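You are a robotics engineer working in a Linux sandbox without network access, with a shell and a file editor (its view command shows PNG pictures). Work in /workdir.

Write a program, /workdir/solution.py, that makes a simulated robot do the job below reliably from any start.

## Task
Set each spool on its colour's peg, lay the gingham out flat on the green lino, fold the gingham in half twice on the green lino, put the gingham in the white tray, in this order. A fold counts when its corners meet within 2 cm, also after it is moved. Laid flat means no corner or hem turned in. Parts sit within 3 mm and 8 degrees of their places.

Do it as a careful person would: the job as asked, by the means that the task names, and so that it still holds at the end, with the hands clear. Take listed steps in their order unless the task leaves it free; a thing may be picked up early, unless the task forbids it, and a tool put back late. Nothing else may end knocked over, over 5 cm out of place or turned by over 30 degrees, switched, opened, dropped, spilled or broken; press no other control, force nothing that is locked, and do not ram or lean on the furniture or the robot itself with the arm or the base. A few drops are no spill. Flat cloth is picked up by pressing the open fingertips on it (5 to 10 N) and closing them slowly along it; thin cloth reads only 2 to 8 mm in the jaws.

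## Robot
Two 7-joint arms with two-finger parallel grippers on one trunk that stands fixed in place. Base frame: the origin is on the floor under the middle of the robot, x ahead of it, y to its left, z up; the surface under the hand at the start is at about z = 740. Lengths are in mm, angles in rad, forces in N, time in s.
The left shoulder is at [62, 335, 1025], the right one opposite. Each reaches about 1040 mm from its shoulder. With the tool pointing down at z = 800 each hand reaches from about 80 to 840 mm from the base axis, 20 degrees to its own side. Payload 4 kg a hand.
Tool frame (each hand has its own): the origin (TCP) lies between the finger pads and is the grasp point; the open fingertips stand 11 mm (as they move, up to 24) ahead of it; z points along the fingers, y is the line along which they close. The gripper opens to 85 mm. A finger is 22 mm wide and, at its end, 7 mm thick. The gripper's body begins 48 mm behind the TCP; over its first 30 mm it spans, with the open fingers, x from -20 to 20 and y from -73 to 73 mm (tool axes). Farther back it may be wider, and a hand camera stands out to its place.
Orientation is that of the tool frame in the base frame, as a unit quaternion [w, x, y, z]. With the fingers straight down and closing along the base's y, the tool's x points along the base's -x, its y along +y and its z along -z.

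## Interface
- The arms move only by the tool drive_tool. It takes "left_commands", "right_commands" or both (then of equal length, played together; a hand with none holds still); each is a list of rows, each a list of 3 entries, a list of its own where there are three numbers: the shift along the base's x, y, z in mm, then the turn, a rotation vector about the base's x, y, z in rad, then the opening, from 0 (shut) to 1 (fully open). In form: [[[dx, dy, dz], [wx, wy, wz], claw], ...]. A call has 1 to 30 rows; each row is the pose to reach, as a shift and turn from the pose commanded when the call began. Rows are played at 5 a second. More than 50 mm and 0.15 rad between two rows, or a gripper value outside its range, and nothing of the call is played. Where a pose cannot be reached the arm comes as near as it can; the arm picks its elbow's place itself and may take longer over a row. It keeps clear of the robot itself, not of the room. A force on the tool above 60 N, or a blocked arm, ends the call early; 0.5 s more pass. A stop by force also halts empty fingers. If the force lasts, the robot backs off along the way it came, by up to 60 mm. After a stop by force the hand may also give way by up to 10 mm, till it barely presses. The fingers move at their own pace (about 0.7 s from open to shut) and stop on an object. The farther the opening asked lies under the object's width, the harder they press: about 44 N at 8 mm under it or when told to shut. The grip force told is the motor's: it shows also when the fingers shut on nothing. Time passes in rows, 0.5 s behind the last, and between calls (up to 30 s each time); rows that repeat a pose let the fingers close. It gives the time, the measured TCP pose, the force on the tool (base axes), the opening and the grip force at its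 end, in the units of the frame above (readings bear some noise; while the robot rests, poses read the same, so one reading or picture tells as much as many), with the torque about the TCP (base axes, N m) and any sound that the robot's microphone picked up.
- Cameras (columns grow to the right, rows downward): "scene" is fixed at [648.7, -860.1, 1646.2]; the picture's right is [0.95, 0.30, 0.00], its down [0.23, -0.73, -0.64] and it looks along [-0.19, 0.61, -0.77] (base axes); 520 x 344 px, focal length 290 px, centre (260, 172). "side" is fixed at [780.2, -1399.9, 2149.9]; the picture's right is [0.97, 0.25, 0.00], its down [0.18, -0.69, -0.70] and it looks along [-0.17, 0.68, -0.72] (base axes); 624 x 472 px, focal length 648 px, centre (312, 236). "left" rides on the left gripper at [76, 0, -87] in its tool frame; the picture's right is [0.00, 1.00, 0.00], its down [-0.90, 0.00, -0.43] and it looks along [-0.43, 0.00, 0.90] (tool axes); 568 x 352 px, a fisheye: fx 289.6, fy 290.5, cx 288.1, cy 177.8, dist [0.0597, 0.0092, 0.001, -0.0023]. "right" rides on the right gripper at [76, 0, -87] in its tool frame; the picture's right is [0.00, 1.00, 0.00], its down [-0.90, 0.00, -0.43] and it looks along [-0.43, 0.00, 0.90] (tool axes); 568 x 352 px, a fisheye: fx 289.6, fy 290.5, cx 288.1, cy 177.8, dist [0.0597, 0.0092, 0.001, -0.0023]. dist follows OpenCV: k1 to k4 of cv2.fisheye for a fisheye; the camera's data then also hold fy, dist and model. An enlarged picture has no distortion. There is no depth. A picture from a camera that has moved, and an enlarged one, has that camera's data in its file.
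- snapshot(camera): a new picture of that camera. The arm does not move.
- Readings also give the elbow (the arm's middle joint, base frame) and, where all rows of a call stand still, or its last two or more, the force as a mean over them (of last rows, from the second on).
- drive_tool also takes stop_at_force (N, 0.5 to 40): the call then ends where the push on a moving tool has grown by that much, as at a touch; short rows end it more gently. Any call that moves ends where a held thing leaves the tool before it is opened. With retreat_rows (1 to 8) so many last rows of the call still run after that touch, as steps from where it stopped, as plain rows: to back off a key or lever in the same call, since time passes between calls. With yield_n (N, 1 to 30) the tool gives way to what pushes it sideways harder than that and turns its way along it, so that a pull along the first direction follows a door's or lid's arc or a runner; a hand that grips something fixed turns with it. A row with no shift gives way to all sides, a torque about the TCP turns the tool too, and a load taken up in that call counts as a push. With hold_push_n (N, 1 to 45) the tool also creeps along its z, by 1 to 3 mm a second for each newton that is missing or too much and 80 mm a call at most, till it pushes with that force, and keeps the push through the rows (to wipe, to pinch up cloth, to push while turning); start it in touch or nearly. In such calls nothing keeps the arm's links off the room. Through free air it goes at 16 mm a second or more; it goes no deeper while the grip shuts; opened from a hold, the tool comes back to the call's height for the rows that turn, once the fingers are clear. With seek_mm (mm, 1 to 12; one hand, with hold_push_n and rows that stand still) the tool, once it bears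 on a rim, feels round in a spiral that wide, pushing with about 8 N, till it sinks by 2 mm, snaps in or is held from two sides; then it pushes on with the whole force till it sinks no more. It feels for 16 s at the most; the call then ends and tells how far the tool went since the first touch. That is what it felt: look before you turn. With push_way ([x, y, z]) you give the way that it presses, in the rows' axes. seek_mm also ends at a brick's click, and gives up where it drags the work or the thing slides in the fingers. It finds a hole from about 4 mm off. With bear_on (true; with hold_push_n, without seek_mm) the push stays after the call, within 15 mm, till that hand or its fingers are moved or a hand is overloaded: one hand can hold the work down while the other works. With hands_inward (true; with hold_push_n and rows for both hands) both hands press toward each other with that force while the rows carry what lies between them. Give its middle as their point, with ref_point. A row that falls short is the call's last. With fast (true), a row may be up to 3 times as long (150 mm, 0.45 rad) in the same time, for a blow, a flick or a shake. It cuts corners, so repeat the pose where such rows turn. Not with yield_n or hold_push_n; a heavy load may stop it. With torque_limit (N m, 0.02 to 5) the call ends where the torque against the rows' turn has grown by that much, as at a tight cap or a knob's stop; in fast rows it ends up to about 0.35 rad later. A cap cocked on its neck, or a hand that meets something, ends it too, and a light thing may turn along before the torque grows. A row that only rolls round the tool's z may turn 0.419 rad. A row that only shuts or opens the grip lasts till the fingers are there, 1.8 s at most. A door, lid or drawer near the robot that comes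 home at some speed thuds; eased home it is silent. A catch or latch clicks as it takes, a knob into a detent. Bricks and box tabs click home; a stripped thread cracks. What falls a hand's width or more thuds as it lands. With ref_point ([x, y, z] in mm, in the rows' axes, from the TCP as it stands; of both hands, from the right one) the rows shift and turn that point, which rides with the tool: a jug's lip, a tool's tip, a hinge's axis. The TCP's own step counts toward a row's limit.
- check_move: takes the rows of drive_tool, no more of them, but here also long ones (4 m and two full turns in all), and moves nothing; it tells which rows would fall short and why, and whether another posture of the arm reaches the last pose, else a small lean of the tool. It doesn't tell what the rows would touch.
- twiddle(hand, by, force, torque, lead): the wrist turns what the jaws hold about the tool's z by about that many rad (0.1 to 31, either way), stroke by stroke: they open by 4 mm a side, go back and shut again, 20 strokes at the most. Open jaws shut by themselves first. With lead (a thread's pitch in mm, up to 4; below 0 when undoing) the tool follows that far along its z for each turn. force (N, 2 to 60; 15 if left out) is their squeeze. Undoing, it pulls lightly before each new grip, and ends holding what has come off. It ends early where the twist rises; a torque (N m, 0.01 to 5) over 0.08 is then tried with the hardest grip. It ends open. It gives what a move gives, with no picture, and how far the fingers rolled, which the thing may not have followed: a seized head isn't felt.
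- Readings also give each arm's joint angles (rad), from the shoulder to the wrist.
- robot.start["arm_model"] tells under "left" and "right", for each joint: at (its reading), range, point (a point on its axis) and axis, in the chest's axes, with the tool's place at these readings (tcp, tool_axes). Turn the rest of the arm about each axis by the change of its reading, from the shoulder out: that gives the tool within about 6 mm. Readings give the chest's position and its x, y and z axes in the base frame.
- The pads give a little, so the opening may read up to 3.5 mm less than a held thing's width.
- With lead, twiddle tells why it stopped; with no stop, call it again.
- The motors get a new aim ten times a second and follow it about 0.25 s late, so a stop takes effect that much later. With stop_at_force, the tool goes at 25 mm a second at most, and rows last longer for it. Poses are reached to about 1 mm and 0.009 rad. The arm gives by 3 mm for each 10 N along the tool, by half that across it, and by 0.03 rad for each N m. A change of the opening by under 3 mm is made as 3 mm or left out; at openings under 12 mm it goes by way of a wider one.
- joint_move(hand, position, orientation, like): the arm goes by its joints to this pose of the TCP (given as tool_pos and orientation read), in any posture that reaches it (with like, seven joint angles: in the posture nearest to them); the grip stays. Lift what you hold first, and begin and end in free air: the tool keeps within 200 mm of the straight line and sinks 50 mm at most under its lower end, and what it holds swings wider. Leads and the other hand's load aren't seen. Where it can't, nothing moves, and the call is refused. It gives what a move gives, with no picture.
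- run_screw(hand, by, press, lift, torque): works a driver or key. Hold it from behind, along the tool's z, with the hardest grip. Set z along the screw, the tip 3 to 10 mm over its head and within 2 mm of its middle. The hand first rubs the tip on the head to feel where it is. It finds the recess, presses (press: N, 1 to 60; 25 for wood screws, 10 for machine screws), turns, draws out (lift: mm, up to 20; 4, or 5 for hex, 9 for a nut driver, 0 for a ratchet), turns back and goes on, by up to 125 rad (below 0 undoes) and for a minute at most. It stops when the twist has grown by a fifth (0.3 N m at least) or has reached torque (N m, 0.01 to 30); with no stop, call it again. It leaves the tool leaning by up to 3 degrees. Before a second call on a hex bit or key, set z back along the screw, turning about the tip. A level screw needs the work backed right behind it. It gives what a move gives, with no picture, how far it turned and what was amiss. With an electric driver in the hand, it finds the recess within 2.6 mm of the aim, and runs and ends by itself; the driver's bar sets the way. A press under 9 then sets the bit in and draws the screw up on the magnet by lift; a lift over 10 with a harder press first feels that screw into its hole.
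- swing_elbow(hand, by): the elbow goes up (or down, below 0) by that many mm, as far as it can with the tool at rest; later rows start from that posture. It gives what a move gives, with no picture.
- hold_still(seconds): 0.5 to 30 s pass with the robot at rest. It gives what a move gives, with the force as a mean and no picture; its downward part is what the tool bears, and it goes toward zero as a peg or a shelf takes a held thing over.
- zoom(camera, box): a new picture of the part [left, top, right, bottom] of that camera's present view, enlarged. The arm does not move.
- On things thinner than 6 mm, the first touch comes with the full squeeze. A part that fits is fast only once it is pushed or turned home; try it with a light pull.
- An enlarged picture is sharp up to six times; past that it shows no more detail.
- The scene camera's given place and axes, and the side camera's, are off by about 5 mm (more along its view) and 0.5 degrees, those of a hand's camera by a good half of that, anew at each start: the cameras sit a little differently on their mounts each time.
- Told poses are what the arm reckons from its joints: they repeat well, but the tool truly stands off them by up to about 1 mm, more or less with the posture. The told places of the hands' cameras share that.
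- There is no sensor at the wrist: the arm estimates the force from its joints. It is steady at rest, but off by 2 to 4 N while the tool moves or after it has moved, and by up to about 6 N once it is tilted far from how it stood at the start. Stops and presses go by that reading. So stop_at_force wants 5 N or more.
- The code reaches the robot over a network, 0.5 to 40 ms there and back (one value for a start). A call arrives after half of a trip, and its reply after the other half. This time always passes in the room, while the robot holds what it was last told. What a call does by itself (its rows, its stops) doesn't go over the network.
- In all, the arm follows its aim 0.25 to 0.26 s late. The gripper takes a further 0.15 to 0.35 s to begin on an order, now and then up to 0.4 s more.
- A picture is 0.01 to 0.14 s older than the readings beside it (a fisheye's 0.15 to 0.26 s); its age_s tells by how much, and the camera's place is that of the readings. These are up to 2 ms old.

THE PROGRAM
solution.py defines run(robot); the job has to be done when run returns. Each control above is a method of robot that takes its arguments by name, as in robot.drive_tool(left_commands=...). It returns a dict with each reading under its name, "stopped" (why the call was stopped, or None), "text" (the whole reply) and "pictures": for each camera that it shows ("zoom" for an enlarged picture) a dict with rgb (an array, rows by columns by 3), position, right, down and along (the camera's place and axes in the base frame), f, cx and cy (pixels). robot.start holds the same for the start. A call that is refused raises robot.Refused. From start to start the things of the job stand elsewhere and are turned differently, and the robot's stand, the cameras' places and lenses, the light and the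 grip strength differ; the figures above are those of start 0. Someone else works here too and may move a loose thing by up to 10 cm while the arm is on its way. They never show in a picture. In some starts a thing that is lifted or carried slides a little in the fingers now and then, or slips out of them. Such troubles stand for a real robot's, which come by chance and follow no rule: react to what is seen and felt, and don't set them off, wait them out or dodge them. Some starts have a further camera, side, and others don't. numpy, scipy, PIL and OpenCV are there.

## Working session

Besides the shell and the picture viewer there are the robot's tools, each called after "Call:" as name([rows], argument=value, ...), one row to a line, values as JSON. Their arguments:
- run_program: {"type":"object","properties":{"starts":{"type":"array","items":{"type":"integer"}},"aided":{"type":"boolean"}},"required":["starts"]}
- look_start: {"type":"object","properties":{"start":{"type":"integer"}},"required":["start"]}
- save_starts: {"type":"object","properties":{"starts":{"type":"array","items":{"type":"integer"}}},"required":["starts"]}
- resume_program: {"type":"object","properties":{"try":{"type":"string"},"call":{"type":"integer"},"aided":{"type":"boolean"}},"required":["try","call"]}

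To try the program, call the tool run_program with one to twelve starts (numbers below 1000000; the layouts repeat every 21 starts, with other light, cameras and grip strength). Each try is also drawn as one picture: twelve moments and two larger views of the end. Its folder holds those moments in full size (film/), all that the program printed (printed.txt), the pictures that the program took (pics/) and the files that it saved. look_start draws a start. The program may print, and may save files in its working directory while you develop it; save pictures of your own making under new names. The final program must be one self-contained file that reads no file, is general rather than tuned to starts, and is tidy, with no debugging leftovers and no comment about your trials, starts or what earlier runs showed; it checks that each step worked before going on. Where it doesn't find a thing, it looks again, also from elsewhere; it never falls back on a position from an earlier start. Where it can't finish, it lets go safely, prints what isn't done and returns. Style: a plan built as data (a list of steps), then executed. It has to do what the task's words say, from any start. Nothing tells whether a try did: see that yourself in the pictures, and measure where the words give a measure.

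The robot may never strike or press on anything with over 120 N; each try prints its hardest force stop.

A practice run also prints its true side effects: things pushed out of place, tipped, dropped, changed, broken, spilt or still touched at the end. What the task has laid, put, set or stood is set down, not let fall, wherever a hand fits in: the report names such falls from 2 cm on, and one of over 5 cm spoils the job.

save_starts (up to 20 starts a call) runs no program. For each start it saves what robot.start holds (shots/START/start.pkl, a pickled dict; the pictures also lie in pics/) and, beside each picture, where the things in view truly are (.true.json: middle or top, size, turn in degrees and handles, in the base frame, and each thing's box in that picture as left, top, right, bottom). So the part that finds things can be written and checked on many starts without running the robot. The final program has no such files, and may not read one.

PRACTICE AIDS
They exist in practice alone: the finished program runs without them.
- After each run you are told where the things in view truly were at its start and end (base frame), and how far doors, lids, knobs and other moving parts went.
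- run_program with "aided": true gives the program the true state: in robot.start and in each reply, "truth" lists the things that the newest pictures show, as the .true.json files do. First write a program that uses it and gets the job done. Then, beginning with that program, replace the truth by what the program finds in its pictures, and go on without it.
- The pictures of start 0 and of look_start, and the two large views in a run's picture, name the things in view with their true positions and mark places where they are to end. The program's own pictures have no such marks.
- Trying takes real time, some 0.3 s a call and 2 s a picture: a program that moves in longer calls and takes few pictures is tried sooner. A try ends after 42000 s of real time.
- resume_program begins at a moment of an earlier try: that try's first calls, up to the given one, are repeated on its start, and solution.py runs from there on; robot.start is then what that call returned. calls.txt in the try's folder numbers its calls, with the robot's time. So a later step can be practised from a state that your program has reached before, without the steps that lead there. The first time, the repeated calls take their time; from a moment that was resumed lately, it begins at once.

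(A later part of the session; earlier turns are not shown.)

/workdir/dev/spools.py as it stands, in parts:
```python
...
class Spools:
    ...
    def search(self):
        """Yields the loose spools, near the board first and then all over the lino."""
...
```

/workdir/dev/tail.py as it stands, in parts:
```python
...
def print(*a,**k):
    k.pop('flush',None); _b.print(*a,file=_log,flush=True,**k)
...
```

Call:
run_program(starts=[160,161,162,163,164,165,166,167,168,173,178,179], aided=true)

```text
start 160: the program ran to its end; ended at 1153 s after 593 calls; force stops 0; side effects: cover fabric is still touched; picture: runs/237_start160/film.png
truly, at the start (base frame, mm): red linen spool middle [388.0, 92.0, 754.0], turned -171.0 degrees; green linen spool middle [536.0, 180.0, 769.0], turned -179.0 degrees; blue linen spool middle [273.0, 157.0, 769.0], turned -90.0 degrees; yellow linen spool middle [333.0, 157.0, 769.0], turned -90.0 degrees; black linen spool middle [460.0, 84.0, 754.0], turned -11.0 degrees; gingham middle [672.0, 187.0, 760.0], its own corners [[691.0, 161.0, 744.0], [698.0, 59.0, 748.0], [713.0, 90.0, 760.0], [556.0, 320.0, 744.0]], 29% lying open; green lino top [490.0, -135.0, 740.0], turned -90.0 degrees; fabric tray top [412.0, -477.0, 744.0], turned -85.0 degrees; thread stand middle [393.0, 245.0, 772.0], turned -90.0 degrees; thread board middle [393.0, 205.0, 744.0], turned -90.0 degrees; yellow painting t-shirt middle [666.0, -460.0, 775.0], its own corners (two of the hem, then the upper outer ends) [[747.0, -464.0, 742.0], [671.0, -483.0, 741.0], [650.0, -361.0, 741.0], [727.0, -533.0, 743.0]], the middle of its top edge [575.0, -407.0, 742.0], 17% lying open; white tray middle [412.0, -477.0, 755.0],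 turned -85.0 degrees; binding leaflet middle [882.0, 100.0, 873.0], turned -90.0 degrees
truly, at the end (base frame, mm): red linen spool middle [273.0, 244.0, 787.0], turned 22.0 degrees; green linen spool middle [334.0, 244.0, 787.0], turned -23.0 degrees; blue linen spool middle [393.0, 245.0, 787.0], turned -74.0 degrees; yellow linen spool middle [454.0, 244.0, 787.0], turned -45.0 degrees; black linen spool middle [513.0, 244.0, 787.0], turned 67.0 degrees; gingham middle [534.0, -116.0, 746.0], its own corners [[412.0, 44.0, 741.0], [632.0, -4.0, 741.0], [617.0, -147.0, 741.0], [396.0, -218.0, 765.0]], 61% lying open; green lino top [490.0, -135.0, 740.0], turned -90.0 degrees; fabric tray top [412.0, -478.0, 744.0], turned -85.0 degrees; thread board middle [393.0, 205.0, 744.0], turned -90.0 degrees; thread stand middle [393.0, 244.0, 772.0], turned -90.0 degrees; white tray middle [412.0, -478.0, 755.0], turned -85.0 degrees; yellow painting t-shirt middle [666.0, -460.0, 775.0], its own corners (two of the hem, then the upper outer ends) [[747.0, -464.0, 742.0], [671.0, -483.0, 741.0], [650.0, -361.0, 741.0], [727.0, -533.0, 743.0]], the middle of its top edge [575.0, -407.0, 742.0], 17% lying open; wing nut middle [527.0, -670.0, 751.0], turned -10.0 degrees

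start 161: the program ran to its end; ended at 1155 s after 613 calls; force stops 0; side effects: cover fabric is still touched; picture: runs/237_start161/film.png
truly, at the start (base frame, mm): red linen spool middle [457.0, 280.0, 769.0], turned -133.0 degrees; green linen spool middle [543.0, 191.0, 754.0], turned 16.0 degrees; blue linen spool middle [325.0, 193.0, 754.0], turned 174.0 degrees; yellow linen spool middle [333.0, 286.0, 769.0], turned 170.0 degrees; black linen spool middle [429.0, 190.0, 754.0], turned -7.0 degrees; gingham middle [685.0, 274.0, 760.0], its own corners [[697.0, 252.0, 741.0], [717.0, 158.0, 771.0], [721.0, 162.0, 768.0], [580.0, 404.0, 741.0]], 28% lying open; green lino top [490.0, -35.0, 740.0], turned -90.0 degrees; fabric tray top [392.0, -366.0, 744.0], turned -77.0 degrees; thread stand middle [393.0, 345.0, 772.0], turned -90.0 degrees; thread board middle [393.0, 305.0, 744.0], turned -90.0 degrees; white tray middle [392.0, -366.0, 755.0], turned -77.0 degrees
truly, at the end (base frame, mm): red linen spool middle [273.0, 345.0, 787.0], turned -43.0 degrees; green linen spool middle [333.0, 345.0, 787.0], turned 112.0 degrees; blue linen spool middle [392.0, 345.0, 787.0], turned -113.0 degrees; yellow linen spool middle [452.0, 345.0, 787.0], turned -101.0 degrees; black linen spool middle [513.0, 345.0, 787.0], turned -157.0 degrees; gingham middle [500.0, 6.0, 751.0], its own corners [[328.0, 195.0, 741.0], [641.0, 192.0, 776.0], [643.0, -184.0, 779.0], [343.0, -157.0, 741.0]], 87% lying open; green lino top [490.0, -35.0, 740.0], turned -90.0 degrees; fabric tray top [392.0, -366.0, 744.0], turned -77.0 degrees; yellow painting t-shirt middle [666.0, -360.0, 775.0], its own corners (two of the hem, then the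 upper outer ends) [[747.0, -364.0, 742.0], [671.0, -383.0, 741.0], [650.0, -261.0, 741.0], [727.0, -433.0, 743.0]], the middle of its top edge [574.0, -307.0, 742.0], 17% lying open; binding leaflet middle [882.0, 200.0, 873.0], turned -90.0 degrees; thread board middle [393.0, 305.0, 744.0], turned -90.0 degrees; mailer leaflet middle [882.0, -270.0, 873.0], turned -90.0 degrees; thread stand middle [393.0, 345.0, 772.0], turned -90.0 degrees; white tray middle [392.0, -366.0, 755.0], turned -77.0 degrees; wing nut middle [592.0, -570.0, 751.0], turned 7.0 degrees; wing nut middle [657.0, -570.0, 751.0], turned -2.0 degrees

start 162: the program ran to its end; ended at 1151 s after 624 calls; force stops 0; side effects: none; picture: runs/237_start162/film.png
truly, at the start (base frame, mm): red linen spool middle [442.0, 234.0, 769.0], turned -69.0 degrees; green linen spool middle [572.0, 223.0, 769.0], turned -50.0 degrees; blue linen spool middle [323.0, 207.0, 769.0], turned -90.0 degrees; yellow linen spool middle [383.0, 207.0, 769.0], turned -90.0 degrees; black linen spool middle [503.0, 207.0, 769.0], turned -90.0 degrees; gingham middle [710.0, 228.0, 761.0], its own corners [[735.0, 204.0, 743.0], [756.0, 101.0, 754.0], [756.0, 136.0, 777.0], [617.0, 301.0, 741.0]], 26% lying open; green lino top [540.0, -85.0, 740.0], turned -90.0 degrees; fabric tray top [429.0, -419.0, 744.0], turned -90.0 degrees; thread stand middle [443.0, 295.0, 772.0], turned -90.0 degrees; thread board middle [443.0, 255.0, 744.0], turned -90.0 degrees
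truly, at the end (base frame, mm): red linen spool middle [324.0, 294.0, 787.0], turned 9.0 degrees; green linen spool middle [384.0, 294.0, 787.0], turned -69.0 degrees; blue linen spool middle [444.0, 293.0, 787.0], turned -67.0 degrees; yellow linen spool middle [504.0, 293.0, 787.0], turned 68.0 degrees; black linen spool middle [564.0, 293.0, 787.0], turned 6.0 degrees; gingham middle [571.0, -75.0, 743.0], its own corners [[670.0, 103.0, 743.0], [410.0, 111.0, 747.0], [402.0, -254.0, 756.0], [660.0, -205.0, 751.0]], 85% lying open; green lino top [540.0, -85.0, 740.0], turned -90.0 degrees; fabric tray top [429.0, -419.0, 744.0], turned -90.0 degrees; thread board middle [443.0, 255.0, 744.0], turned -90.0 degrees; thread stand middle [444.0, 294.0, 772.0], turned -90.0 degrees; white tray middle [429.0, -419.0, 755.0], turned -90.0 degrees; yellow painting t-shirt middle [716.0, -410.0, 775.0], its own corners (two of the hem, then the upper outer ends) [[797.0, -415.0, 742.0], [721.0, -433.0, 741.0], [700.0, -312.0, 741.0], [777.0, -483.0, 743.0]], the middle of its top edge [624.0, -357.0, 742.0], 17% lying open

start 163: the program ran to its end; ended at 1151 s after 610 calls; force stops 0; side effects: cover fabric is still touched; picture: runs/237_start163/film.png
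truly, at the start (base frame, mm): red linen spool middle [385.0, 207.0, 765.0], turned -50.0 degrees; green linen spool middle [500.0, 269.0, 769.0], turned 87.0 degrees; blue linen spool middle [264.0, 201.0, 754.0], turned 164.0 degrees; yellow linen spool middle [304.0, 278.0, 769.0], turned 82.0 degrees; black linen spool middle [298.0, 190.0, 754.0], turned 172.0 degrees; gingham middle [663.0, 256.0, 761.0], its own corners [[684.0, 236.0, 743.0], [683.0, 131.0, 752.0], [720.0, 173.0, 741.0], [558.0, 339.0, 741.0]], 25% lying open; green lino top [490.0, -35.0, 740.0], turned -90.0 degrees; fabric tray top [423.0, -409.0, 744.0], turned -91.0 degrees; thread stand middle [393.0, 345.0, 772.0], turned -90.0 degrees; thread board middle [393.0, 305.0, 744.0], turned -90.0 degrees
truly, at the end (base frame, mm): red linen spool middle [271.0, 344.0, 787.0], turned 45.0 degrees; green linen spool middle [331.0, 344.0, 787.0], turned 112.0 degrees; blue linen spool middle [391.0, 344.0, 787.0], turned 21.0 degrees; yellow linen spool middle [451.0, 344.0, 787.0], turned 172.0 degrees; black linen spool middle [511.0, 344.0, 787.0], turned -62.0 degrees; gingham middle [446.0, -61.0, 787.0], its own corners [[520.0, 109.0, 742.0], [518.0, 108.0, 741.0], [544.0, -178.0, 893.0], [535.0, -175.0, 891.0]], 38% lying open; green lino top [490.0, -35.0, 740.0], turned -90.0 degrees; fabric tray top [423.0, -409.0, 744.0], turned -91.0 degrees; yellow painting t-shirt middle [666.0, -360.0, 775.0], its own corners (two of the hem, then the upper outer ends) [[747.0, -364.0, 742.0], [671.0, -383.0, 741.0], [650.0, -261.0, 741.0], [727.0, -433.0, 743.0]], the middle of its top edge [574.0, -307.0, 742.0], 17% lying open; white tray middle [423.0, -409.0, 755.0], turned -91.0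 degrees; mailer leaflet middle [882.0, -270.0, 873.0], turned -90.0 degrees; wing nut middle [527.0, -570.0, 751.0], turned -10.0 degrees; wing nut middle [592.0, -570.0, 751.0], turned 7.0 degrees; wing nut middle [657.0, -570.0, 751.0], turned -2.0 degrees

start 164: the program ran to its end; ended at 1153 s after 603 calls; force stops 0; side effects: cover fabric is still touched; picture: runs/237_start164/film.png
truly, at the start (base frame, mm): red linen spool middle [446.0, 47.0, 754.0], turned 7.0 degrees; green linen spool middle [603.0, 89.0, 769.0], turned -80.0 degrees; blue linen spool middle [342.0, 88.0, 769.0], turned 58.0 degrees; yellow linen spool middle [436.0, 126.0, 769.0], turned 91.0 degrees; black linen spool middle [695.0, 103.0, 755.0], turned 85.0 degrees; gingham middle [795.0, 150.0, 760.0], its own corners [[812.0, 119.0, 744.0], [830.0, 25.0, 754.0], [835.0, 46.0, 775.0], [727.0, 255.0, 741.0]], 24% lying open; green lino top [590.0, -185.0, 740.0], turned -90.0 degrees; fabric tray top [503.0, -484.0, 744.0], turned -89.0 degrees; thread stand middle [493.0, 195.0, 772.0], turned -90.0 degrees; thread board middle [493.0, 155.0, 744.0], turned -90.0 degrees; white tray middle [503.0, -484.0, 755.0], turned -89.0 degrees
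truly, at the end (base frame, mm): red linen spool middle [374.0, 196.0, 787.0], turned 69.0 degrees; green linen spool middle [433.0, 196.0, 787.0], turned -51.0 degrees; blue linen spool middle [494.0, 196.0, 787.0], turned 104.0 degrees; yellow linen spool middle [555.0, 196.0, 787.0], turned 136.0 degrees; black linen spool middle [615.0, 196.0, 787.0], turned -102.0 degrees; gingham middle [459.0, -151.0, 743.0], its own corners [[542.0, 37.0, 741.0], [543.0, 34.0, 742.0], [543.0, -338.0, 746.0], [541.0, -340.0, 745.0]], 49% lying open; green lino top [590.0, -185.0, 740.0], turned -90.0 degrees; fabric tray top [504.0, -510.0, 744.0], turned -88.0 degrees; thread board middle [493.0, 155.0, 744.0], turned -90.0 degrees; thread stand middle [494.0, 196.0, 772.0], turned -90.0 degrees; white tray middle [504.0, -510.0, 755.0], turned -88.0 degrees; yellow painting t-shirt middle [766.0, -510.0, 775.0], its own corners (two of the hem, then the upper outer ends) [[847.0, -515.0, 742.0], [771.0, -533.0, 741.0], [750.0, -412.0, 741.0], [827.0, -583.0, 743.0]], the middle of its top edge [674.0, -457.0, 742.0], 17% lying open

start 165: the program ran to its end; ended at 500 s after 380 calls; force stops 0; side effects: none; picture: runs/237_start165/film.png
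truly, at the start (base frame, mm): red linen spool middle [397.0, 169.0, 769.0], turned 23.0 degrees; green linen spool middle [566.0, 161.0, 761.0], turned -68.0 degrees; blue linen spool middle [245.0, 150.0, 769.0], turned 123.0 degrees; yellow linen spool middle [333.0, 157.0, 769.0], turned -90.0 degrees; black linen spool middle [502.0, 175.0, 769.0], turned 176.0 degrees; gingham middle [695.0, 200.0, 761.0], its own corners [[712.0, 170.0, 744.0], [730.0, 75.0, 754.0], [734.0, 96.0, 776.0], [627.0, 305.0, 741.0]], 24% lying open; green lino top [490.0, -135.0, 740.0], turned -90.0 degrees; fabric tray top [385.0, -453.0, 744.0], turned -99.0 degrees; thread stand middle [393.0, 245.0, 772.0], turned -90.0 degrees; thread board middle [393.0, 205.0, 744.0], turned -90.0 degrees
truly, at the end (base frame, mm): red linen spool middle [298.0, 237.0, 780.0], turned 75.0 degrees; green linen spool middle [566.0, 161.0, 761.0], turned -68.0 degrees; blue linen spool middle [393.0, 244.0, 787.0], turned 158.0 degrees; yellow linen spool middle [451.0, 245.0, 787.0], turned -68.0 degrees; black linen spool middle [502.0, 175.0, 769.0], turned 176.0 degrees; gingham middle [695.0, 200.0, 761.0], its own corners [[712.0, 170.0, 744.0], [730.0, 75.0, 754.0], [734.0, 96.0, 776.0], [627.0, 305.0, 741.0]], 24% lying open; green lino top [490.0, -135.0, 740.0], turned -90.0 degrees; fabric tray top [385.0, -453.0, 744.0], turned -99.0 degrees; white tray middle [385.0, -453.0, 755.0], turned -99.0 degrees; thread stand middle [392.0, 245.0, 772.0], turned -90.0 degrees; wing nut middle [527.0, -670.0, 751.0], turned -10.0 degrees; yellow painting t-shirt middle [666.0, -460.0, 775.0], its own corners (two of the hem, then the upper outer ends) [[747.0, -464.0, 742.0], [671.0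, -483.0, 741.0], [650.0, -361.0, 741.0], [727.0, -533.0, 743.0]], the middle of its top edge [575.0, -407.0, 742.0], 17% lying open; black collar middle [495.0, -715.0, 746.0], turned -90.0 degrees; wing nut middle [592.0, -670.0, 751.0], turned 7.0 degrees; thread board middle [393.0, 205.0, 744.0], turned -90.0 degrees; black collar middle [560.0, -715.0, 746.0], turned -90.0 degrees

start 166: the program ran to its end; ended at 1152 s after 606 calls; force stops 0; side effects: cover fabric is still touched; picture: runs/237_start166/film.png
truly, at the start (base frame, mm): red linen spool middle [392.0, 276.0, 769.0], turned -135.0 degrees; green linen spool middle [541.0, 287.0, 769.0], turned 42.0 degrees; blue linen spool middle [246.0, 334.0, 769.0], turned -114.0 degrees; yellow linen spool middle [333.0, 307.0, 769.0], turned -90.0 degrees; black linen spool middle [472.0, 300.0, 769.0], turned 100.0 degrees; gingham middle [674.0, 358.0, 760.0], its own corners [[694.0, 324.0, 741.0], [689.0, 229.0, 757.0], [726.0, 262.0, 765.0], [578.0, 420.0, 741.0]], 23% lying open; green lino top [490.0, 15.0, 740.0], turned -90.0 degrees; fabric tray top [369.0, -353.0, 744.0], turned -94.0 degrees; thread stand middle [393.0, 395.0, 772.0], turned -90.0 degrees; thread board middle [393.0, 355.0, 744.0], turned -90.0 degrees
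truly, at the end (base frame, mm): red linen spool middle [274.0, 396.0, 787.0], turned -111.0 degrees; green linen spool middle [333.0, 396.0, 787.0], turned 42.0 degrees; blue linen spool middle [393.0, 396.0, 787.0], turned -173.0 degrees; yellow linen spool middle [453.0, 397.0, 787.0], turned -69.0 degrees; black linen spool middle [515.0, 397.0, 787.0], turned 113.0 degrees; gingham middle [228.0, 40.0, 1058.0], its own corners [[188.0, 6.0, 1028.0], [222.0, 171.0, 1120.0], [197.0, -132.0, 1075.0], [256.0, -33.0, 859.0]], 16% lying open; green lino top [490.0, 15.0, 740.0], turned -90.0 degrees; fabric tray top [369.0, -353.0, 744.0], turned -94.0 degrees

start 167: the program ran to its end; ended at 1150 s after 616 calls; force stops 0; side effects: cover fabric is still touched; picture: runs/237_start167/film.png
truly, at the start (base frame, mm): red linen spool middle [404.0, 137.0, 754.0], turned -7.0 degrees; green linen spool middle [627.0, 175.0, 754.0], turned 87.0 degrees; blue linen spool middle [323.0, 207.0, 769.0], turned -90.0 degrees; yellow linen spool middle [496.0, 157.0, 761.0], turned -144.0 degrees; black linen spool middle [503.0, 207.0, 769.0], turned -90.0 degrees; gingham middle [745.0, 250.0, 761.0], its own corners [[762.0, 220.0, 744.0], [780.0, 125.0, 754.0], [784.0, 146.0, 776.0], [677.0, 355.0, 741.0]], 24% lying open; green lino top [540.0, -85.0, 740.0], turned -90.0 degrees; fabric tray top [462.0, -389.0, 744.0], turned -94.0 degrees; thread stand middle [443.0, 295.0, 772.0], turned -90.0 degrees; thread board middle [443.0, 255.0, 744.0], turned -90.0 degrees; white tray middle [462.0, -389.0, 755.0], turned -94.0 degrees
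truly, at the end (base frame, mm): red linen spool middle [324.0, 295.0, 787.0], turned -147.0 degrees; green linen spool middle [382.0, 296.0, 787.0], turned -114.0 degrees; blue linen spool middle [443.0, 296.0, 787.0], turned -68.0 degrees; yellow linen spool middle [504.0, 295.0, 787.0], turned -67.0 degrees; black linen spool middle [562.0, 295.0, 787.0], turned 0.0 degrees; gingham middle [462.0, -48.0, 743.0], its own corners [[549.0, -226.0, 748.0], [552.0, 129.0, 743.0], [547.0, 134.0, 741.0], [549.0, -223.0, 741.0]], 49% lying open; green lino top [540.0, -85.0, 740.0], turned -90.0 degrees; fabric tray top [461.0, -407.0, 744.0], turned -94.0 degrees; thread board middle [443.0, 255.0, 744.0], turned -90.0 degrees; thread stand middle [443.0, 295.0, 772.0], turned -90.0 degrees; white tray middle [461.0, -407.0, 755.0], turned -94.0 degrees; yellow painting t-shirt middle [716.0, -410.0, 775.0], its own corners (two of the hem, then the upper outer ends) [[797.0, -414.0, 742.0], [721.0, -433.0, 741.0], [700.0, -311.0, 741.0], [777.0, -483.0, 743.0]], the middle of its top edge [624.0, -357.0, 742.0], 17% lying open; wing nut middle [577.0, -620.0, 751.0], turned -10.0 degrees

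start 168: the program ran to its end; ended at 1151 s after 784 calls; force stops 0; side effects: none; picture: runs/237_start168/film.png
truly, at the start (base frame, mm): red linen spool middle [565.0, 176.0, 769.0], turned 163.0 degrees; green linen spool middle [574.0, 238.0, 769.0], turned -177.0 degrees; blue linen spool middle [334.0, 231.0, 769.0], turned -153.0 degrees; yellow linen spool middle [383.0, 207.0, 769.0], turned -90.0 degrees; black linen spool middle [503.0, 207.0, 769.0], turned -90.0 degrees; gingham middle [723.0, 247.0, 761.0], its own corners [[741.0, 225.0, 743.0], [740.0, 114.0, 752.0], [776.0, 162.0, 754.0], [647.0, 346.0, 741.0]], 26% lying open; green lino top [540.0, -85.0, 740.0], turned -90.0 degrees; fabric tray top [432.0, -390.0, 744.0], turned -80.0 degrees; thread stand middle [443.0, 295.0, 772.0], turned -90.0 degrees; thread board middle [443.0, 255.0, 744.0], turned -90.0 degrees; white tray middle [432.0, -390.0, 755.0], turned -80.0 degrees; yellow painting t-shirt middle [716.0, -410.0, 775.0], its own corners (two of the hem, then the upper outer ends) [[797.0, -415.0, 742.0], [721.0, -433.0, 741.0], [700.0, -312.0, 741.0], [777.0, -483.0, 743.0]], the middle of its top edge [624.0, -357.0, 742.0], 17% lying open
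truly, at the end (base frame, mm): red linen spool middle [565.0, 176.0, 769.0], turned 163.0 degrees; green linen spool middle [574.0, 238.0, 769.0], turned -177.0 degrees; blue linen spool middle [442.0, 295.0, 787.0], turned -93.0 degrees; yellow linen spool middle [442.0, 254.0, 773.0], turned -56.0 degrees; black linen spool middle [563.0, 294.0, 787.0], turned -68.0 degrees; gingham middle [723.0, 247.0, 761.0], its own corners [[741.0, 225.0, 743.0], [740.0, 114.0, 752.0], [776.0, 162.0, 754.0], [647.0, 346.0, 741.0]], 26% lying open; green lino top [540.0, -85.0, 740.0], turned -90.0 degrees; fabric tray top [432.0, -390.0, 744.0], turned -80.0 degrees; white tray middle [432.0, -390.0, 755.0], turned -80.0 degrees; thread stand middle [442.0, 295.0, 772.0], turned -90.0 degrees; wing nut middle [577.0, -620.0, 751.0], turned -10.0 degrees; thread board middle [443.0, 255.0, 744.0], turned -90.0 degrees; black collar middle [545.0, -665.0, 746.0], turned -90.0 degrees; wing nut middle [642.0, -620.0, 751.0], turned 7.0 degrees; black collar middle [610.0, -665.0, 746.0], turned -90.0 degrees; red journal middle [615.0, -745.0, 801.0], turned -180.0 degrees

start 173: the program ran to its end; ended at 1150 s after 605 calls; force stops 0; side effects: cover fabric is still touched; picture: runs/237_start173/film.png
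truly, at the start (base frame, mm): red linen spool middle [406.0, 126.0, 769.0], turned -19.0 degrees; green linen spool middle [507.0, 123.0, 769.0], turned -77.0 degrees; blue linen spool middle [243.0, 76.0, 769.0], turned -35.0 degrees; yellow linen spool middle [333.0, 107.0, 769.0], turned -90.0 degrees; black linen spool middle [586.0, 40.0, 754.0], turned -175.0 degrees; gingham middle [695.0, 150.0, 761.0], its own corners [[712.0, 120.0, 744.0], [730.0, 25.0, 754.0], [734.0, 46.0, 776.0], [627.0, 255.0, 741.0]], 24% lying open; green lino top [490.0, -185.0, 740.0], turned -90.0 degrees; fabric tray top [417.0, -521.0, 744.0], turned -88.0 degrees; thread stand middle [393.0, 195.0, 772.0], turned -90.0 degrees; thread board middle [393.0, 155.0, 744.0], turned -90.0 degrees
truly, at the end (base frame, mm): red linen spool middle [276.0, 196.0, 787.0], turned 68.0 degrees; green linen spool middle [336.0, 196.0, 787.0], turned 13.0 degrees; blue linen spool middle [395.0, 196.0, 787.0], turned 23.0 degrees; yellow linen spool middle [455.0, 196.0, 787.0], turned -62.0 degrees; black linen spool middle [514.0, 196.0, 787.0], turned 79.0 degrees; gingham middle [499.0, -72.0, 751.0], its own corners [[322.0, -226.0, 742.0], [480.0, -78.0, 742.0], [699.0, 55.0, 755.0], [509.0, -129.0, 744.0]], 40% lying open; green lino top [490.0, -185.0, 740.0], turned -90.0 degrees; fabric tray top [417.0, -521.0, 744.0], turned -88.0 degrees; binding leaflet middle [882.0, 50.0, 873.0], turned -90.0 degrees; thread board middle [393.0, 155.0, 744.0], turned -90.0 degrees; white tray middle [417.0, -521.0, 755.0], turned -88.0 degrees; thread stand middle [395.0, 196.0, 772.0], turned -90.0 degrees; yellow painting t-shirt middle [666.0, -510.0, 775.0], its own corners (two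 of the hem, then the upper outer ends) [[747.0, -514.0, 742.0], [671.0, -533.0, 741.0], [650.0, -411.0, 741.0], [727.0, -583.0, 743.0]], the middle of its top edge [575.0, -457.0, 742.0], 17% lying open

start 178: the program ran to its end; ended at 1153 s after 687 calls; force stops 0; side effects: none; picture: runs/237_start178/film.png
truly, at the start (base frame, mm): red linen spool middle [477.0, 268.0, 769.0], turned 51.0 degrees; green linen spool middle [578.0, 189.0, 754.0], turned 9.0 degrees; blue linen spool middle [296.0, 190.0, 754.0], turned 176.0 degrees; yellow linen spool middle [313.0, 276.0, 769.0], turned -134.0 degrees; black linen spool middle [377.0, 278.0, 769.0], turned -43.0 degrees; gingham middle [722.0, 283.0, 765.0], its own corners [[723.0, 250.0, 741.0], [759.0, 156.0, 760.0], [760.0, 192.0, 775.0], [651.0, 353.0, 741.0]], 16% lying open; green lino top [540.0, -35.0, 740.0], turned -90.0 degrees; fabric tray top [446.0, -301.0, 744.0], turned -107.0 degrees; thread stand middle [443.0, 345.0, 772.0], turned -90.0 degrees; thread board middle [443.0, 305.0, 744.0], turned -90.0 degrees; white tray middle [446.0, -301.0, 755.0], turned -107.0 degrees
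truly, at the end (base frame, mm): red linen spool middle [477.0, 268.0, 769.0], turned 51.0 degrees; green linen spool middle [578.0, 189.0, 754.0], turned 9.0 degrees; blue linen spool middle [296.0, 190.0, 754.0], turned 176.0 degrees; yellow linen spool middle [562.0, 340.0, 787.0], turned -112.0 degrees; black linen spool middle [319.0, 260.0, 769.0], turned -67.0 degrees; gingham middle [722.0, 283.0, 765.0], its own corners [[723.0, 250.0, 741.0], [759.0, 156.0, 760.0], [760.0, 192.0, 775.0], [651.0, 353.0, 741.0]], 16% lying open; green lino top [540.0, -35.0, 740.0], turned -90.0 degrees; fabric tray top [446.0, -301.0, 744.0], turned -107.0 degrees; thread stand middle [443.0, 343.0, 772.0], turned -91.0 degrees; thread board middle [443.0, 305.0, 744.0], turned -90.0 degrees; white tray middle [446.0, -301.0, 755.0], turned -107.0 degrees; wing nut middle [577.0, -570.0, 751.0], turned -10.0 degrees; black collar middle [545.0, -615.0, 746.0], turned -90.0 degrees; red journal middle [615.0, -695.0, 801.0], turned -180.0 degrees; black collar middle [610.0, -615.0, 746.0], turned -90.0 degrees; wing nut middle [642.0, -570.0, 751.0], turned 7.0 degrees

start 179: the program ran to its end; ended at 1151 s after 589 calls; force stops 0; side effects: cover fabric is still touched; picture: runs/237_start179/film.png
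truly, at the start (base frame, mm): red linen spool middle [606.0, 44.0, 754.0], turned -8.0 degrees; green linen spool middle [674.0, 112.0, 754.0], turned 95.0 degrees; blue linen spool middle [458.0, 44.0, 754.0], turned 175.0 degrees; yellow linen spool middle [457.0, 124.0, 769.0], turned 63.0 degrees; black linen spool middle [524.0, 113.0, 769.0], turned 28.0 degrees; gingham middle [795.0, 150.0, 760.0], its own corners [[812.0, 120.0, 744.0], [830.0, 25.0, 754.0], [834.0, 46.0, 776.0], [727.0, 255.0, 741.0]], 24% lying open; green lino top [590.0, -185.0, 740.0], turned -90.0 degrees; fabric tray top [446.0, -460.0, 744.0], turned -92.0 degrees; thread stand middle [493.0, 195.0, 772.0], turned -90.0 degrees; thread board middle [493.0, 155.0, 744.0], turned -90.0 degrees; white tray middle [446.0, -460.0, 755.0], turned -92.0 degrees
truly, at the end (base frame, mm): red linen spool middle [373.0, 195.0, 787.0], turned 67.0 degrees; green linen spool middle [433.0, 196.0, 787.0], turned -12.0 degrees; blue linen spool middle [492.0, 196.0, 787.0], turned -68.0 degrees; yellow linen spool middle [553.0, 195.0, 787.0], turned 123.0 degrees; black linen spool middle [612.0, 195.0, 787.0], turned 88.0 degrees; gingham middle [536.0, -149.0, 743.0], its own corners [[366.0, 31.0, 740.0], [366.0, -326.0, 741.0], [718.0, -324.0, 742.0], [711.0, 17.0, 757.0]], 93% lying open; green lino top [590.0, -185.0, 740.0], turned -90.0 degrees; fabric tray top [445.0, -503.0, 744.0], turned -92.0 degrees; thread board middle [493.0, 155.0, 744.0], turned -90.0 degrees; white tray middle [445.0, -503.0, 755.0], turned -92.0 degrees; thread stand middle [493.0, 195.0, 772.0], turned -90.0 degrees; yellow painting t-shirt middle [766.0, -510.0, 775.0], its own corners (two of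 the hem, then the upper outer ends) [[847.0, -514.0, 742.0], [771.0, -533.0, 741.0], [750.0, -411.0, 741.0], [827.0, -583.0, 743.0]], the middle of its top edge [675.0, -457.0, 742.0], 17% lying open
```

```bash
cd /workdir; cat > dev/ov.sh <<'E'
#!/bin/bash
for d in /workdir/runs/$1_start*; do echo -n "## ${d##*start}: "; grep -h "== lay\|FOLD\|could not\|JOB\|job is\|ABORT\|Error" $d/log.txt | grep -v "not again" | python3 -c "
import sys,re
for l in sys.stdin:
    t=re.search(r' (t\d+)\]',l); t=t[1] if t else ''
    if 'FOLD' in l:
        m=re.search(r'miss (\[.*?\])',l)
        if m: m=eval(m[1]); print(f'{t}:F1={m[1]}' if m[2]>200 else f'F2={m[-1]}',end=' ')
        else: print(t+':F',end=' ')
    elif '== lay' in l: print(t+':LAY',end=' ')
    elif 'JOB' in l: print(t+':DONE |',end=' ')
    else: print('('+l.strip().replace('could not ','')[:100]+')',end=' ')
"; echo; done
E
chmod +x dev/ov.sh; dev/ov.sh 237
```

```text
## 160: t299:LAY t513:F1=22 F2=45 F2=41 (make sure that it lies folded in the tray: the corners do not meet) t664:LAY (ABORT) 
## 161: t324:LAY (ABORT) 
## 162: t371:LAY t752:F1=6 F2=14 F2=13 (make sure that it lies folded in the tray: the corners do not meet) t890:LAY (ABORT) 
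## 163: t362:LAY t694:F1=7 F2=10 F2=9 t845:DONE | t847:LAY t1120:F1=6 (ABORT) 
## 164: t355:LAY (ABORT) 
## 165: (set each spool on its peg: the pegs are not in sight) (set each spool on its peg: the pegs are not in sight) (set each spool on its peg: the pegs are not in sight) (set each spool on its peg: the pegs are not in sight) (set each spool on its peg: the pegs are not in sight) (set each spool on its peg: the pegs are not in sight) (set each spool on its peg: the pegs are not in sight) (set each spool on its peg: the pegs are not in sight) (set each spool on its peg: the pegs are not in sight) (set each spool on its peg: the pegs are not in sight) (set each spool on its peg: the pegs are not in sight) (set each spool on its peg: the pegs are not in sight) (set each spool on its peg: the pegs are not in sight) 
## 166: t205:LAY t441:F1=8 F2=13 F2=19 t599:DONE | t600:LAY (ABORT) 
## 167: t353:LAY t718:F1=8 F2=14 F2=14 (make sure that it lies folded in the tray: the corners do not meet) t860:LAY (ABORT) 
## 168: (set each spool on its peg: not on their pegs: red, green, yellow) (set each spool on its peg: not on their pegs: red, green, yellow) (set each spool on its peg: not on their pegs: red, green, yellow) (set each spool on its peg: not on their pegs: red, green, yellow) (ABORT) 
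## 173: t279:LAY t480:F1=8 F2=10 F2=11 t639:DONE | t640:LAY t884:F1=7 F2=15 F2=20 t1037:DONE | t1039:LAY (ABORT) 
## 178: (set each spool on its peg: not on their pegs: red, green, blue, yellow) (set each spool on its peg: not on their pegs: red, green, blue, yellow) (ABORT) 
## 179: t376:LAY t768:F1=8 F2=8 F2=10 t918:DONE | t919:LAY (ABORT) 
```

```bash
cd /workdir && ls dev | head -150 | tr '\n' ' ' && cat dev/all.sh && wc -l dev/motion.py dev/see.py dev/seecloth.py dev/bench.py dev/spools.py dev/tray.py dev/cloth.py dev/fold.py dev/plan.py
```

```text
all.sh base.py bench.py cal.py cal2.py cal3.py cast.py clog.py cloth.py cloth_v1.py cloth_v2.py cloth_v3.py cs.py ctx.sh curl.py dbg.py e1.py e10.py e11.py e12.py e13.py e14.py e15.py e16.py e17.py e18.py e19.py e2.py e20.py e21.py e23.py e24.py e25.py e26.py e27.py e28.py e29.py e3.py e30.py e31.py e32.py e33.py e34.py e35.py e36.py e37.py e38.py e39.py e4.py e40.py e41.py e42.py e43.py e44.py e45.py e46.py e47.py e48.py e49.py e5.py e50.py e51.py e52.py e53.py e54.py e55.py e56.py e57.py e58.py e59.py e6.py e60.py e61.py e62.py e63.py e64.py e65.py e66.py e67.py e68.py e69.py e7.py e70.py e71.py e72.py e73.py e74.py e75.py e76.py e77.py e78.py e79.py e8.py e80.py e81.py e82.py e83.py e84.py e85.py e86.py e87.py e88.py e89.py e9.py ears.py ed.py fine.py fk.py fold.py fold_v1.py fold_v10.py fold_v2.py fold_v3.py fold_v4.py fold_v5.py fold_v6.py fold_v7.py fold_v8.py fold_v9.py full.py h.py held.py k.py lay.py log.py mk.sh mont.py motion.py noS.py ov.sh pj.py plan.py pp.py q.sh r.sh res.sh rough.py see.py seecloth.py seecloth_v1.py seq.py show.sh spools.py sq.py sqs.py sum.py t1.py t2.py t3.py t4.py #!/bin/bash
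/workdir/dev/mk.sh motion see seecloth bench spools tray cloth fold plan log clog x full "$@"
  185 dev/motion.py
  309 dev/see.py
  126 dev/seecloth.py
  185 dev/bench.py
  268 dev/spools.py
   71 dev/tray.py
  364 dev/cloth.py
  278 dev/fold.py
   47 dev/plan.py
 1833 total
```

```bash
cd /workdir && cat dev/spools.py
```

```text
# ---------------------------------------------------------------- the spools

TURNING_LEAN = 0.52


class Grasp:
    """A pose that takes a spool, the spool's middle then, and what can be done with that hold."""

    def __init__(self, hand, middle, yaw, lean, ahead, width, use, liking=0.0, axis_turn=0.0):
        self.lean, self.width, self.use, self.liking, self.axis_turn = lean, width, use, liking, axis_turn
        pose = Pose(middle, easy_yaw(hand, middle, yaw, 2 * np.pi), lean * toward(yaw), width)
        self.pose = pose.shifted(-pose.axes @ ahead)
        self.in_hand = np.array(ahead, float)

    def holding(self, middle, yaw, lean=None):
        """The pose that brings the held spool's middle there."""
        pose = Pose(middle, yaw, (self.lean if lean is None else lean) * toward(yaw), 0)
        return pose.shifted(-pose.axes @ self.in_hand)


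class Spools:
    """Sets the spools on their pegs with the hand that is nearer to the stand."""

    def __init__(self, bench):
        self.bench, self.arms, self.done = bench, bench.arms, set()
        self.hand, self.row, self.board = "left", None, None

    def look_for_pegs(self, xy):
        picture = self.bench.look(self.hand, xy, 380, np.pi / 2, WIDE)
        holes = find_holes(Map([picture], STAND_TOP + SPOOL_LENGTH, xy, 260))
        return find_pegs(Map([picture], STAND_TOP, xy, 300, 1.5), holes)

    def find_stand(self):
        """Finds the pegs and notes which of them bear a spool."""
        bench = self.bench
        rough = self.row or find_pegs(Map(bench.overview, STAND_TOP, (540, -85), np.array([400, 640]), 2.0))
        places = [(x, y) for y in (300, 100, -100) for x in (440, 640)]
        for xy in ([rough[2][1]] if rough else []) + places:
            row = self.look_for_pegs(xy)
            if row and norm(row[2][1] - xy) > 40:
                row = self.look_for_pegs(row[2][1])
            names = [name for name, _ in self.row or row or []]
            if not row or set(names) != set(COLOURS):
                continue
            self.row = [(name, p) for name, (_, p) in zip(names, row)]
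            self.done = {name for name, (bare, _) in zip(names, row) if not bare}
            self.pegs, self.stand, self.way = dict(self.row), row[2][1], unit(row[-1][1] - row[0][1])
            if self.board is None:
                view, beside = bench.table, np.array(list(self.pegs.values()))
                side = min((1, -1), key=lambda s: view.at(view.lino, beside + s * 75 * across(self.way)).mean())
                self.board = self.stand + side * 40 * across(self.way)
            return
        raise Trouble("the pegs are not in sight")

    def off_board(self, xy):
        """The shortest way from the board to this place."""
        axes = np.array([self.way, across(self.way)])
        local = axes @ (xy - self.board)
        return (local - np.clip(local, [-155, -80], [155, 80])) @ axes

    def spools_in(self, picture, xy, half):
        tops, sides = (Map([picture], TABLE + z, xy, half) for z in (48, 19))
        lying = find_lying(sides)
        standing = [Spool(p) for p in find_holes(tops)
                    if all(norm(picture.onto(at(p, tops.z), sides.z) - s.xy) > 25 for s in lying)]
        barred = sides.box(self.stand, self.way, 152, 38) | sides.grown(sides.gingham(), -18)
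        return [s for s in standing + lying if sides.at(barred, s.xy) < 0.5 and self.bench.on_lino(s.xy, 20)]

    def search(self):
        """Yields the loose spools, near the board first and then all over the lino."""
        front = unit(self.board - self.stand)
        places = [self.board + x * self.way + 45 * front for x in (-110, 110)]
        wider = [p for p in self.board + lattice(np.arange(-300, 601, 200), np.arange(-650, 201, 200))
                 if self.bench.on_lino(p, 40) and norm(p - SHOULDER[self.hand][:2]) < 780]
        for xy in places + sorted(wider, key=lambda p: norm(p - self.board)):
            found = self.spools_in(self.bench.look(self.hand, xy, 380), xy, 220)
            yield from sorted(found, key=lambda s: (s.axis is not None, norm(s.xy - xy)))

    def look_closely(self, xy):
        """The spool that is now nearest to this place, seen from straight above, and the room around it."""
        for _ in range(3):
            picture = self.bench.look(self.hand, xy, 270)
            found = self.spools_in(picture, xy, 130)
            if not found:
                break
            spool = min(found, key=lambda s: norm(s.xy - xy))
            if norm(spool.xy - xy) > 25:
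                xy = spool.xy
                continue
            view = Map([picture] + self.bench.overview, TABLE + 15, xy, 200)
            board = view.box(self.board, self.way, 155, 80)
            cloth = view.gingham()
            things = view.grown(view.grown(~view.lino & ~view.grown(board, 8) & ~view.grown(cloth, 5), -2), 2)
            things = (things | view.grown(cloth, -20)) & ~spool.footprint(view, 8) & self.bench.on_lino(view.xy, -12)
            others = [s.footprint(view) for s in found if s is not spool]
            row = view.box(self.stand, self.way, 135, 15)
            levels = {BOARD_TOP + 1: board, STAND_TOP + 1: view.box(self.stand, self.way, 148, 28),
                      BOARD_TOP + SPOOL_LENGTH + 2: np.any(others + [things], 0), STAND_TOP + SPOOL_LENGTH + 2: row}
            return spool, view, {height: view.distance(mask) for height, mask in levels.items()}
        raise Trouble("a spool is no longer where it was seen")

    def grasps(self, spool):
        """The ways to take this spool."""
        off = self.off_board(spool.xy)
        floor = BOARD_TOP if norm(off) < 7 else TABLE
        if spool.axis is None:
            may_lean = 7 <= norm(off) < 40
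            middle = at(spool.xy - may_lean * 5 * unit(off), floor + SPOOL_LENGTH / 2)
            for yaw, lean in lattice(np.arange(24) * np.pi / 12, (0.25, 0.42)):
                ahead = np.array([6 * np.sin(lean), 0, 8 + 6 * np.cos(lean)])
                liking = -8 * lean - may_lean * 12 * abs(unit(off) @ across(toward(yaw)))
                yield Grasp(self.hand, middle, yaw, lean, ahead, 44 + 4 * may_lean, "move" if may_lean else "peg", liking)
            return
        middle = at(spool.xy, floor + SPOOL_RADIUS)
        for yaw in heading(spool.axis) + np.array([0, np.pi]):
            yield Grasp(self.hand, middle, yaw, TURNING_LEAN, (0, 0, 15.5), 42, "stand", 6)
            for lean in (0, 0.25, -0.25):
                yield Grasp(self.hand, middle, yaw, lean, (0, 0, 13), 42, "lay", -4 * abs(lean), np.pi / 2)
                yield Grasp(self.hand, middle, yaw + np.pi / 2, lean, (0, 0, 24), 54, "lay", -2 - 4 * abs(lean))

    def choose(self, spool, view, levels):
        """The best grasp and the room it has."""
        options = []
        for grasp in self.grasps(spool):
            twist = abs(grasp.pose.yaw - mid_yaw(self.hand, spool.xy))
            if twist < 2.5 and in_reach(self.hand, grasp.pose):
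                room = clearance(view, levels, grasp.pose)
                options.append((2 * min(room, 7) + 0.05 * min(room, 30) + grasp.liking - 0.5 * twist, room, grasp))
        if not options:
            raise Trouble("a spool is out of reach")
        return max(options, key=lambda option: option[0])[:0:-1]

    def take(self, grasp):
        bench, hand = self.bench, self.hand
        back = -grasp.pose.axes[:, 2] if grasp.use == "stand" else UP
        bench.travel(hand, grasp.pose.shifted(42 * back))
        if not self.arms.go(hand, grasp.pose, stop_at_force=9) and norm(self.arms.pose(hand).p - grasp.pose.p) > 4:
            raise Trouble("the fingers met something")
        self.arms.grip({hand: 0})
        if not grasp.width - 23 < self.arms.opening(hand) < grasp.width - 5:
            self.arms.grip({hand: grasp.width})
            raise Trouble("the fingers missed the spool")

    def carry(self, goal):
        self.bench.travel(self.hand, goal, STAND_TOP + SPOOL_LENGTH + 48)
        if self.arms.opening(self.hand) < 20:
            raise Trouble("the spool slipped out")

    def let_go(self, grasp):
        self.arms.grip({self.hand: grasp.width + 4})
        self.bench.go(self.hand, self.arms.pose(self.hand).shifted(50 * UP), step=25)

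    def find_room(self, spool):
        """A place on the lino that is free just now and where the hand can lie low."""
        bench = self.bench

        def best(view):
            reach = np.linalg.norm(view.xy - SHOULDER[self.hand][:2], axis=-1)
            allowed = (reach > 520) & (reach < 640) & (view.xy[..., 0] > 400)
            return bench.free_place(view, spool.xy, allowed, spool.footprint(view, 20))

        place = best(bench.table)
        return best(Map([bench.look(self.hand, place, 380, box=WIDE)] + bench.overview, TABLE, place, 220, 2.0))

    def set_down(self, grasp, place):
        """Sets the held spool down, upright if the hold allows it."""
        bench, hand = self.bench, self.hand
        floor = BOARD_TOP if norm(self.off_board(place)) < 7 else TABLE
        middle = at(place, floor + (SPOOL_RADIUS if grasp.use == "lay" else SPOOL_LENGTH / 2))
        yaw = mid_yaw(hand, place)
        if grasp.use == "stand":
            yaw += 0.85 * side_of(hand)
            pose = grasp.holding(middle, yaw, TURNING_LEAN - np.pi / 2)
            self.carry(grasp.holding(middle + 90 * UP, yaw, 0))
            bench.go(hand, pose.shifted(70 * UP), pose.shifted(40 * UP), pose.shifted(16 * UP))
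        else:
            pose = grasp.holding(middle, grasp.pose.yaw if grasp.use == "peg" else yaw + grasp.axis_turn)
            self.carry(pose.shifted(18 * UP))
        self.arms.go(hand, pose.shifted(-10 * UP), stop_at_force=6)
        self.let_go(grasp)
        if grasp.use == "stand":
            bench.lift_clear(hand)
            bench.untwist()

    def set_on_peg(self, grasp):
        """Names the held spool's colour and sets it on that peg; False if it is still in the hand."""
        bench, hand = self.bench, self.hand
        now = self.arms.pose(hand)
        bench.go(hand, within_reach(hand, now.but(p=at(now.p, CLEAR_Z))))
        picture, now = bench.picture(hand, FINGERTIPS), self.arms.pose(hand)
        colour = thread_colour(picture, now.p + now.axes @ grasp.in_hand - UP * SPOOL_LENGTH / 2)
        if colour in self.done:
            return False
        yaw = easy_yaw(hand, self.pegs[colour], heading(self.way))
        self.carry(within_reach(hand, grasp.holding(at(self.pegs[colour], PEG_TOP + 52), yaw)))
        peg = find_disc(bench.picture(hand, FINGERTIPS), self.pegs[colour])
        if peg is None:
            return False
        seated = grasp.holding(at(peg, STAND_TOP + SPOOL_LENGTH / 2), yaw)
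        bench.go(hand, seated.shifted(UP * (PEG_TOP - STAND_TOP + 12)), step=20)
        self.arms.go(hand, seated.shifted(-8 * UP), stop_at_force=7)
        if self.arms.pose(hand).p[2] > seated.p[2] + 16:
            self.arms.go(hand, *[self.arms.pose(hand)] * 3, hold_push_n=8, seek_mm=5, push_way=[0, 0, -1])
        print(stamp(), "seated", colour, self.arms.pose(hand).p - seated.p)  # dev
        if self.arms.pose(hand).p[2] > seated.p[2] + 25:
            return False
        self.let_go(grasp)
        self.done.add(colour)
        return True

    def handle(self, xy, fussy):
        """Works on the spool at this place till it is on its peg; False if it has too little room as yet."""
        place = None
        for _ in range(5):
            spool, view, levels = self.look_closely(xy)
            grasp, room = self.choose(spool, view, levels)
            note(self, spool, grasp, room)  # dev
            if room < 2 and fussy:
                return False
            if grasp.use != "peg" and place is None:
                place, xy = self.find_room(spool), spool.xy
                continue
            self.take(grasp)
            if grasp.use != "peg":
                self.set_down(grasp, place)
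                xy = place
            elif self.set_on_peg(grasp):
                return True
            else:
                self.set_down(grasp, spool.xy)
                self.find_stand()
                break
        raise Trouble("a spool would not go on its peg")

    def recover(self):
        """Sets down what the hand may still hold and lifts it clear."""
        hand = self.hand
        if self.arms.asked[hand] == 0 and self.arms.opening(hand) > 20:
            self.arms.go(hand, self.arms.pose(hand).shifted(-150 * UP), stop_at_force=6)
            self.arms.grip({hand: self.arms.opening(hand) + 16})
        self.bench.go_home()

    def set_all(self):
        self.bench.park(other(self.hand))
        self.find_stand()
        for _ in range(len(COLOURS) + 7):
            if len(self.done) == len(COLOURS):
                return
            try:
                put_off = []
                for spool in itertools.islice(self.search(), len(COLOURS) - len(self.done)):
                    if self.handle(spool.xy, True):
                        break
                    put_off.append(spool)
                else:
                    if not put_off:
                        raise Trouble("no loose spool is in sight")
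                    self.handle(put_off[0].xy, False)
            except Trouble as trouble:
                print(f"spools: {trouble}; looking again")
                self.recover()
                self.find_stand()
            if len(self.done) == len(COLOURS):
                self.find_stand()
        if len(self.done) < len(COLOURS):
            raise Trouble("not on their pegs: " + ", ".join(c for c in COLOURS if c not in self.done))
```

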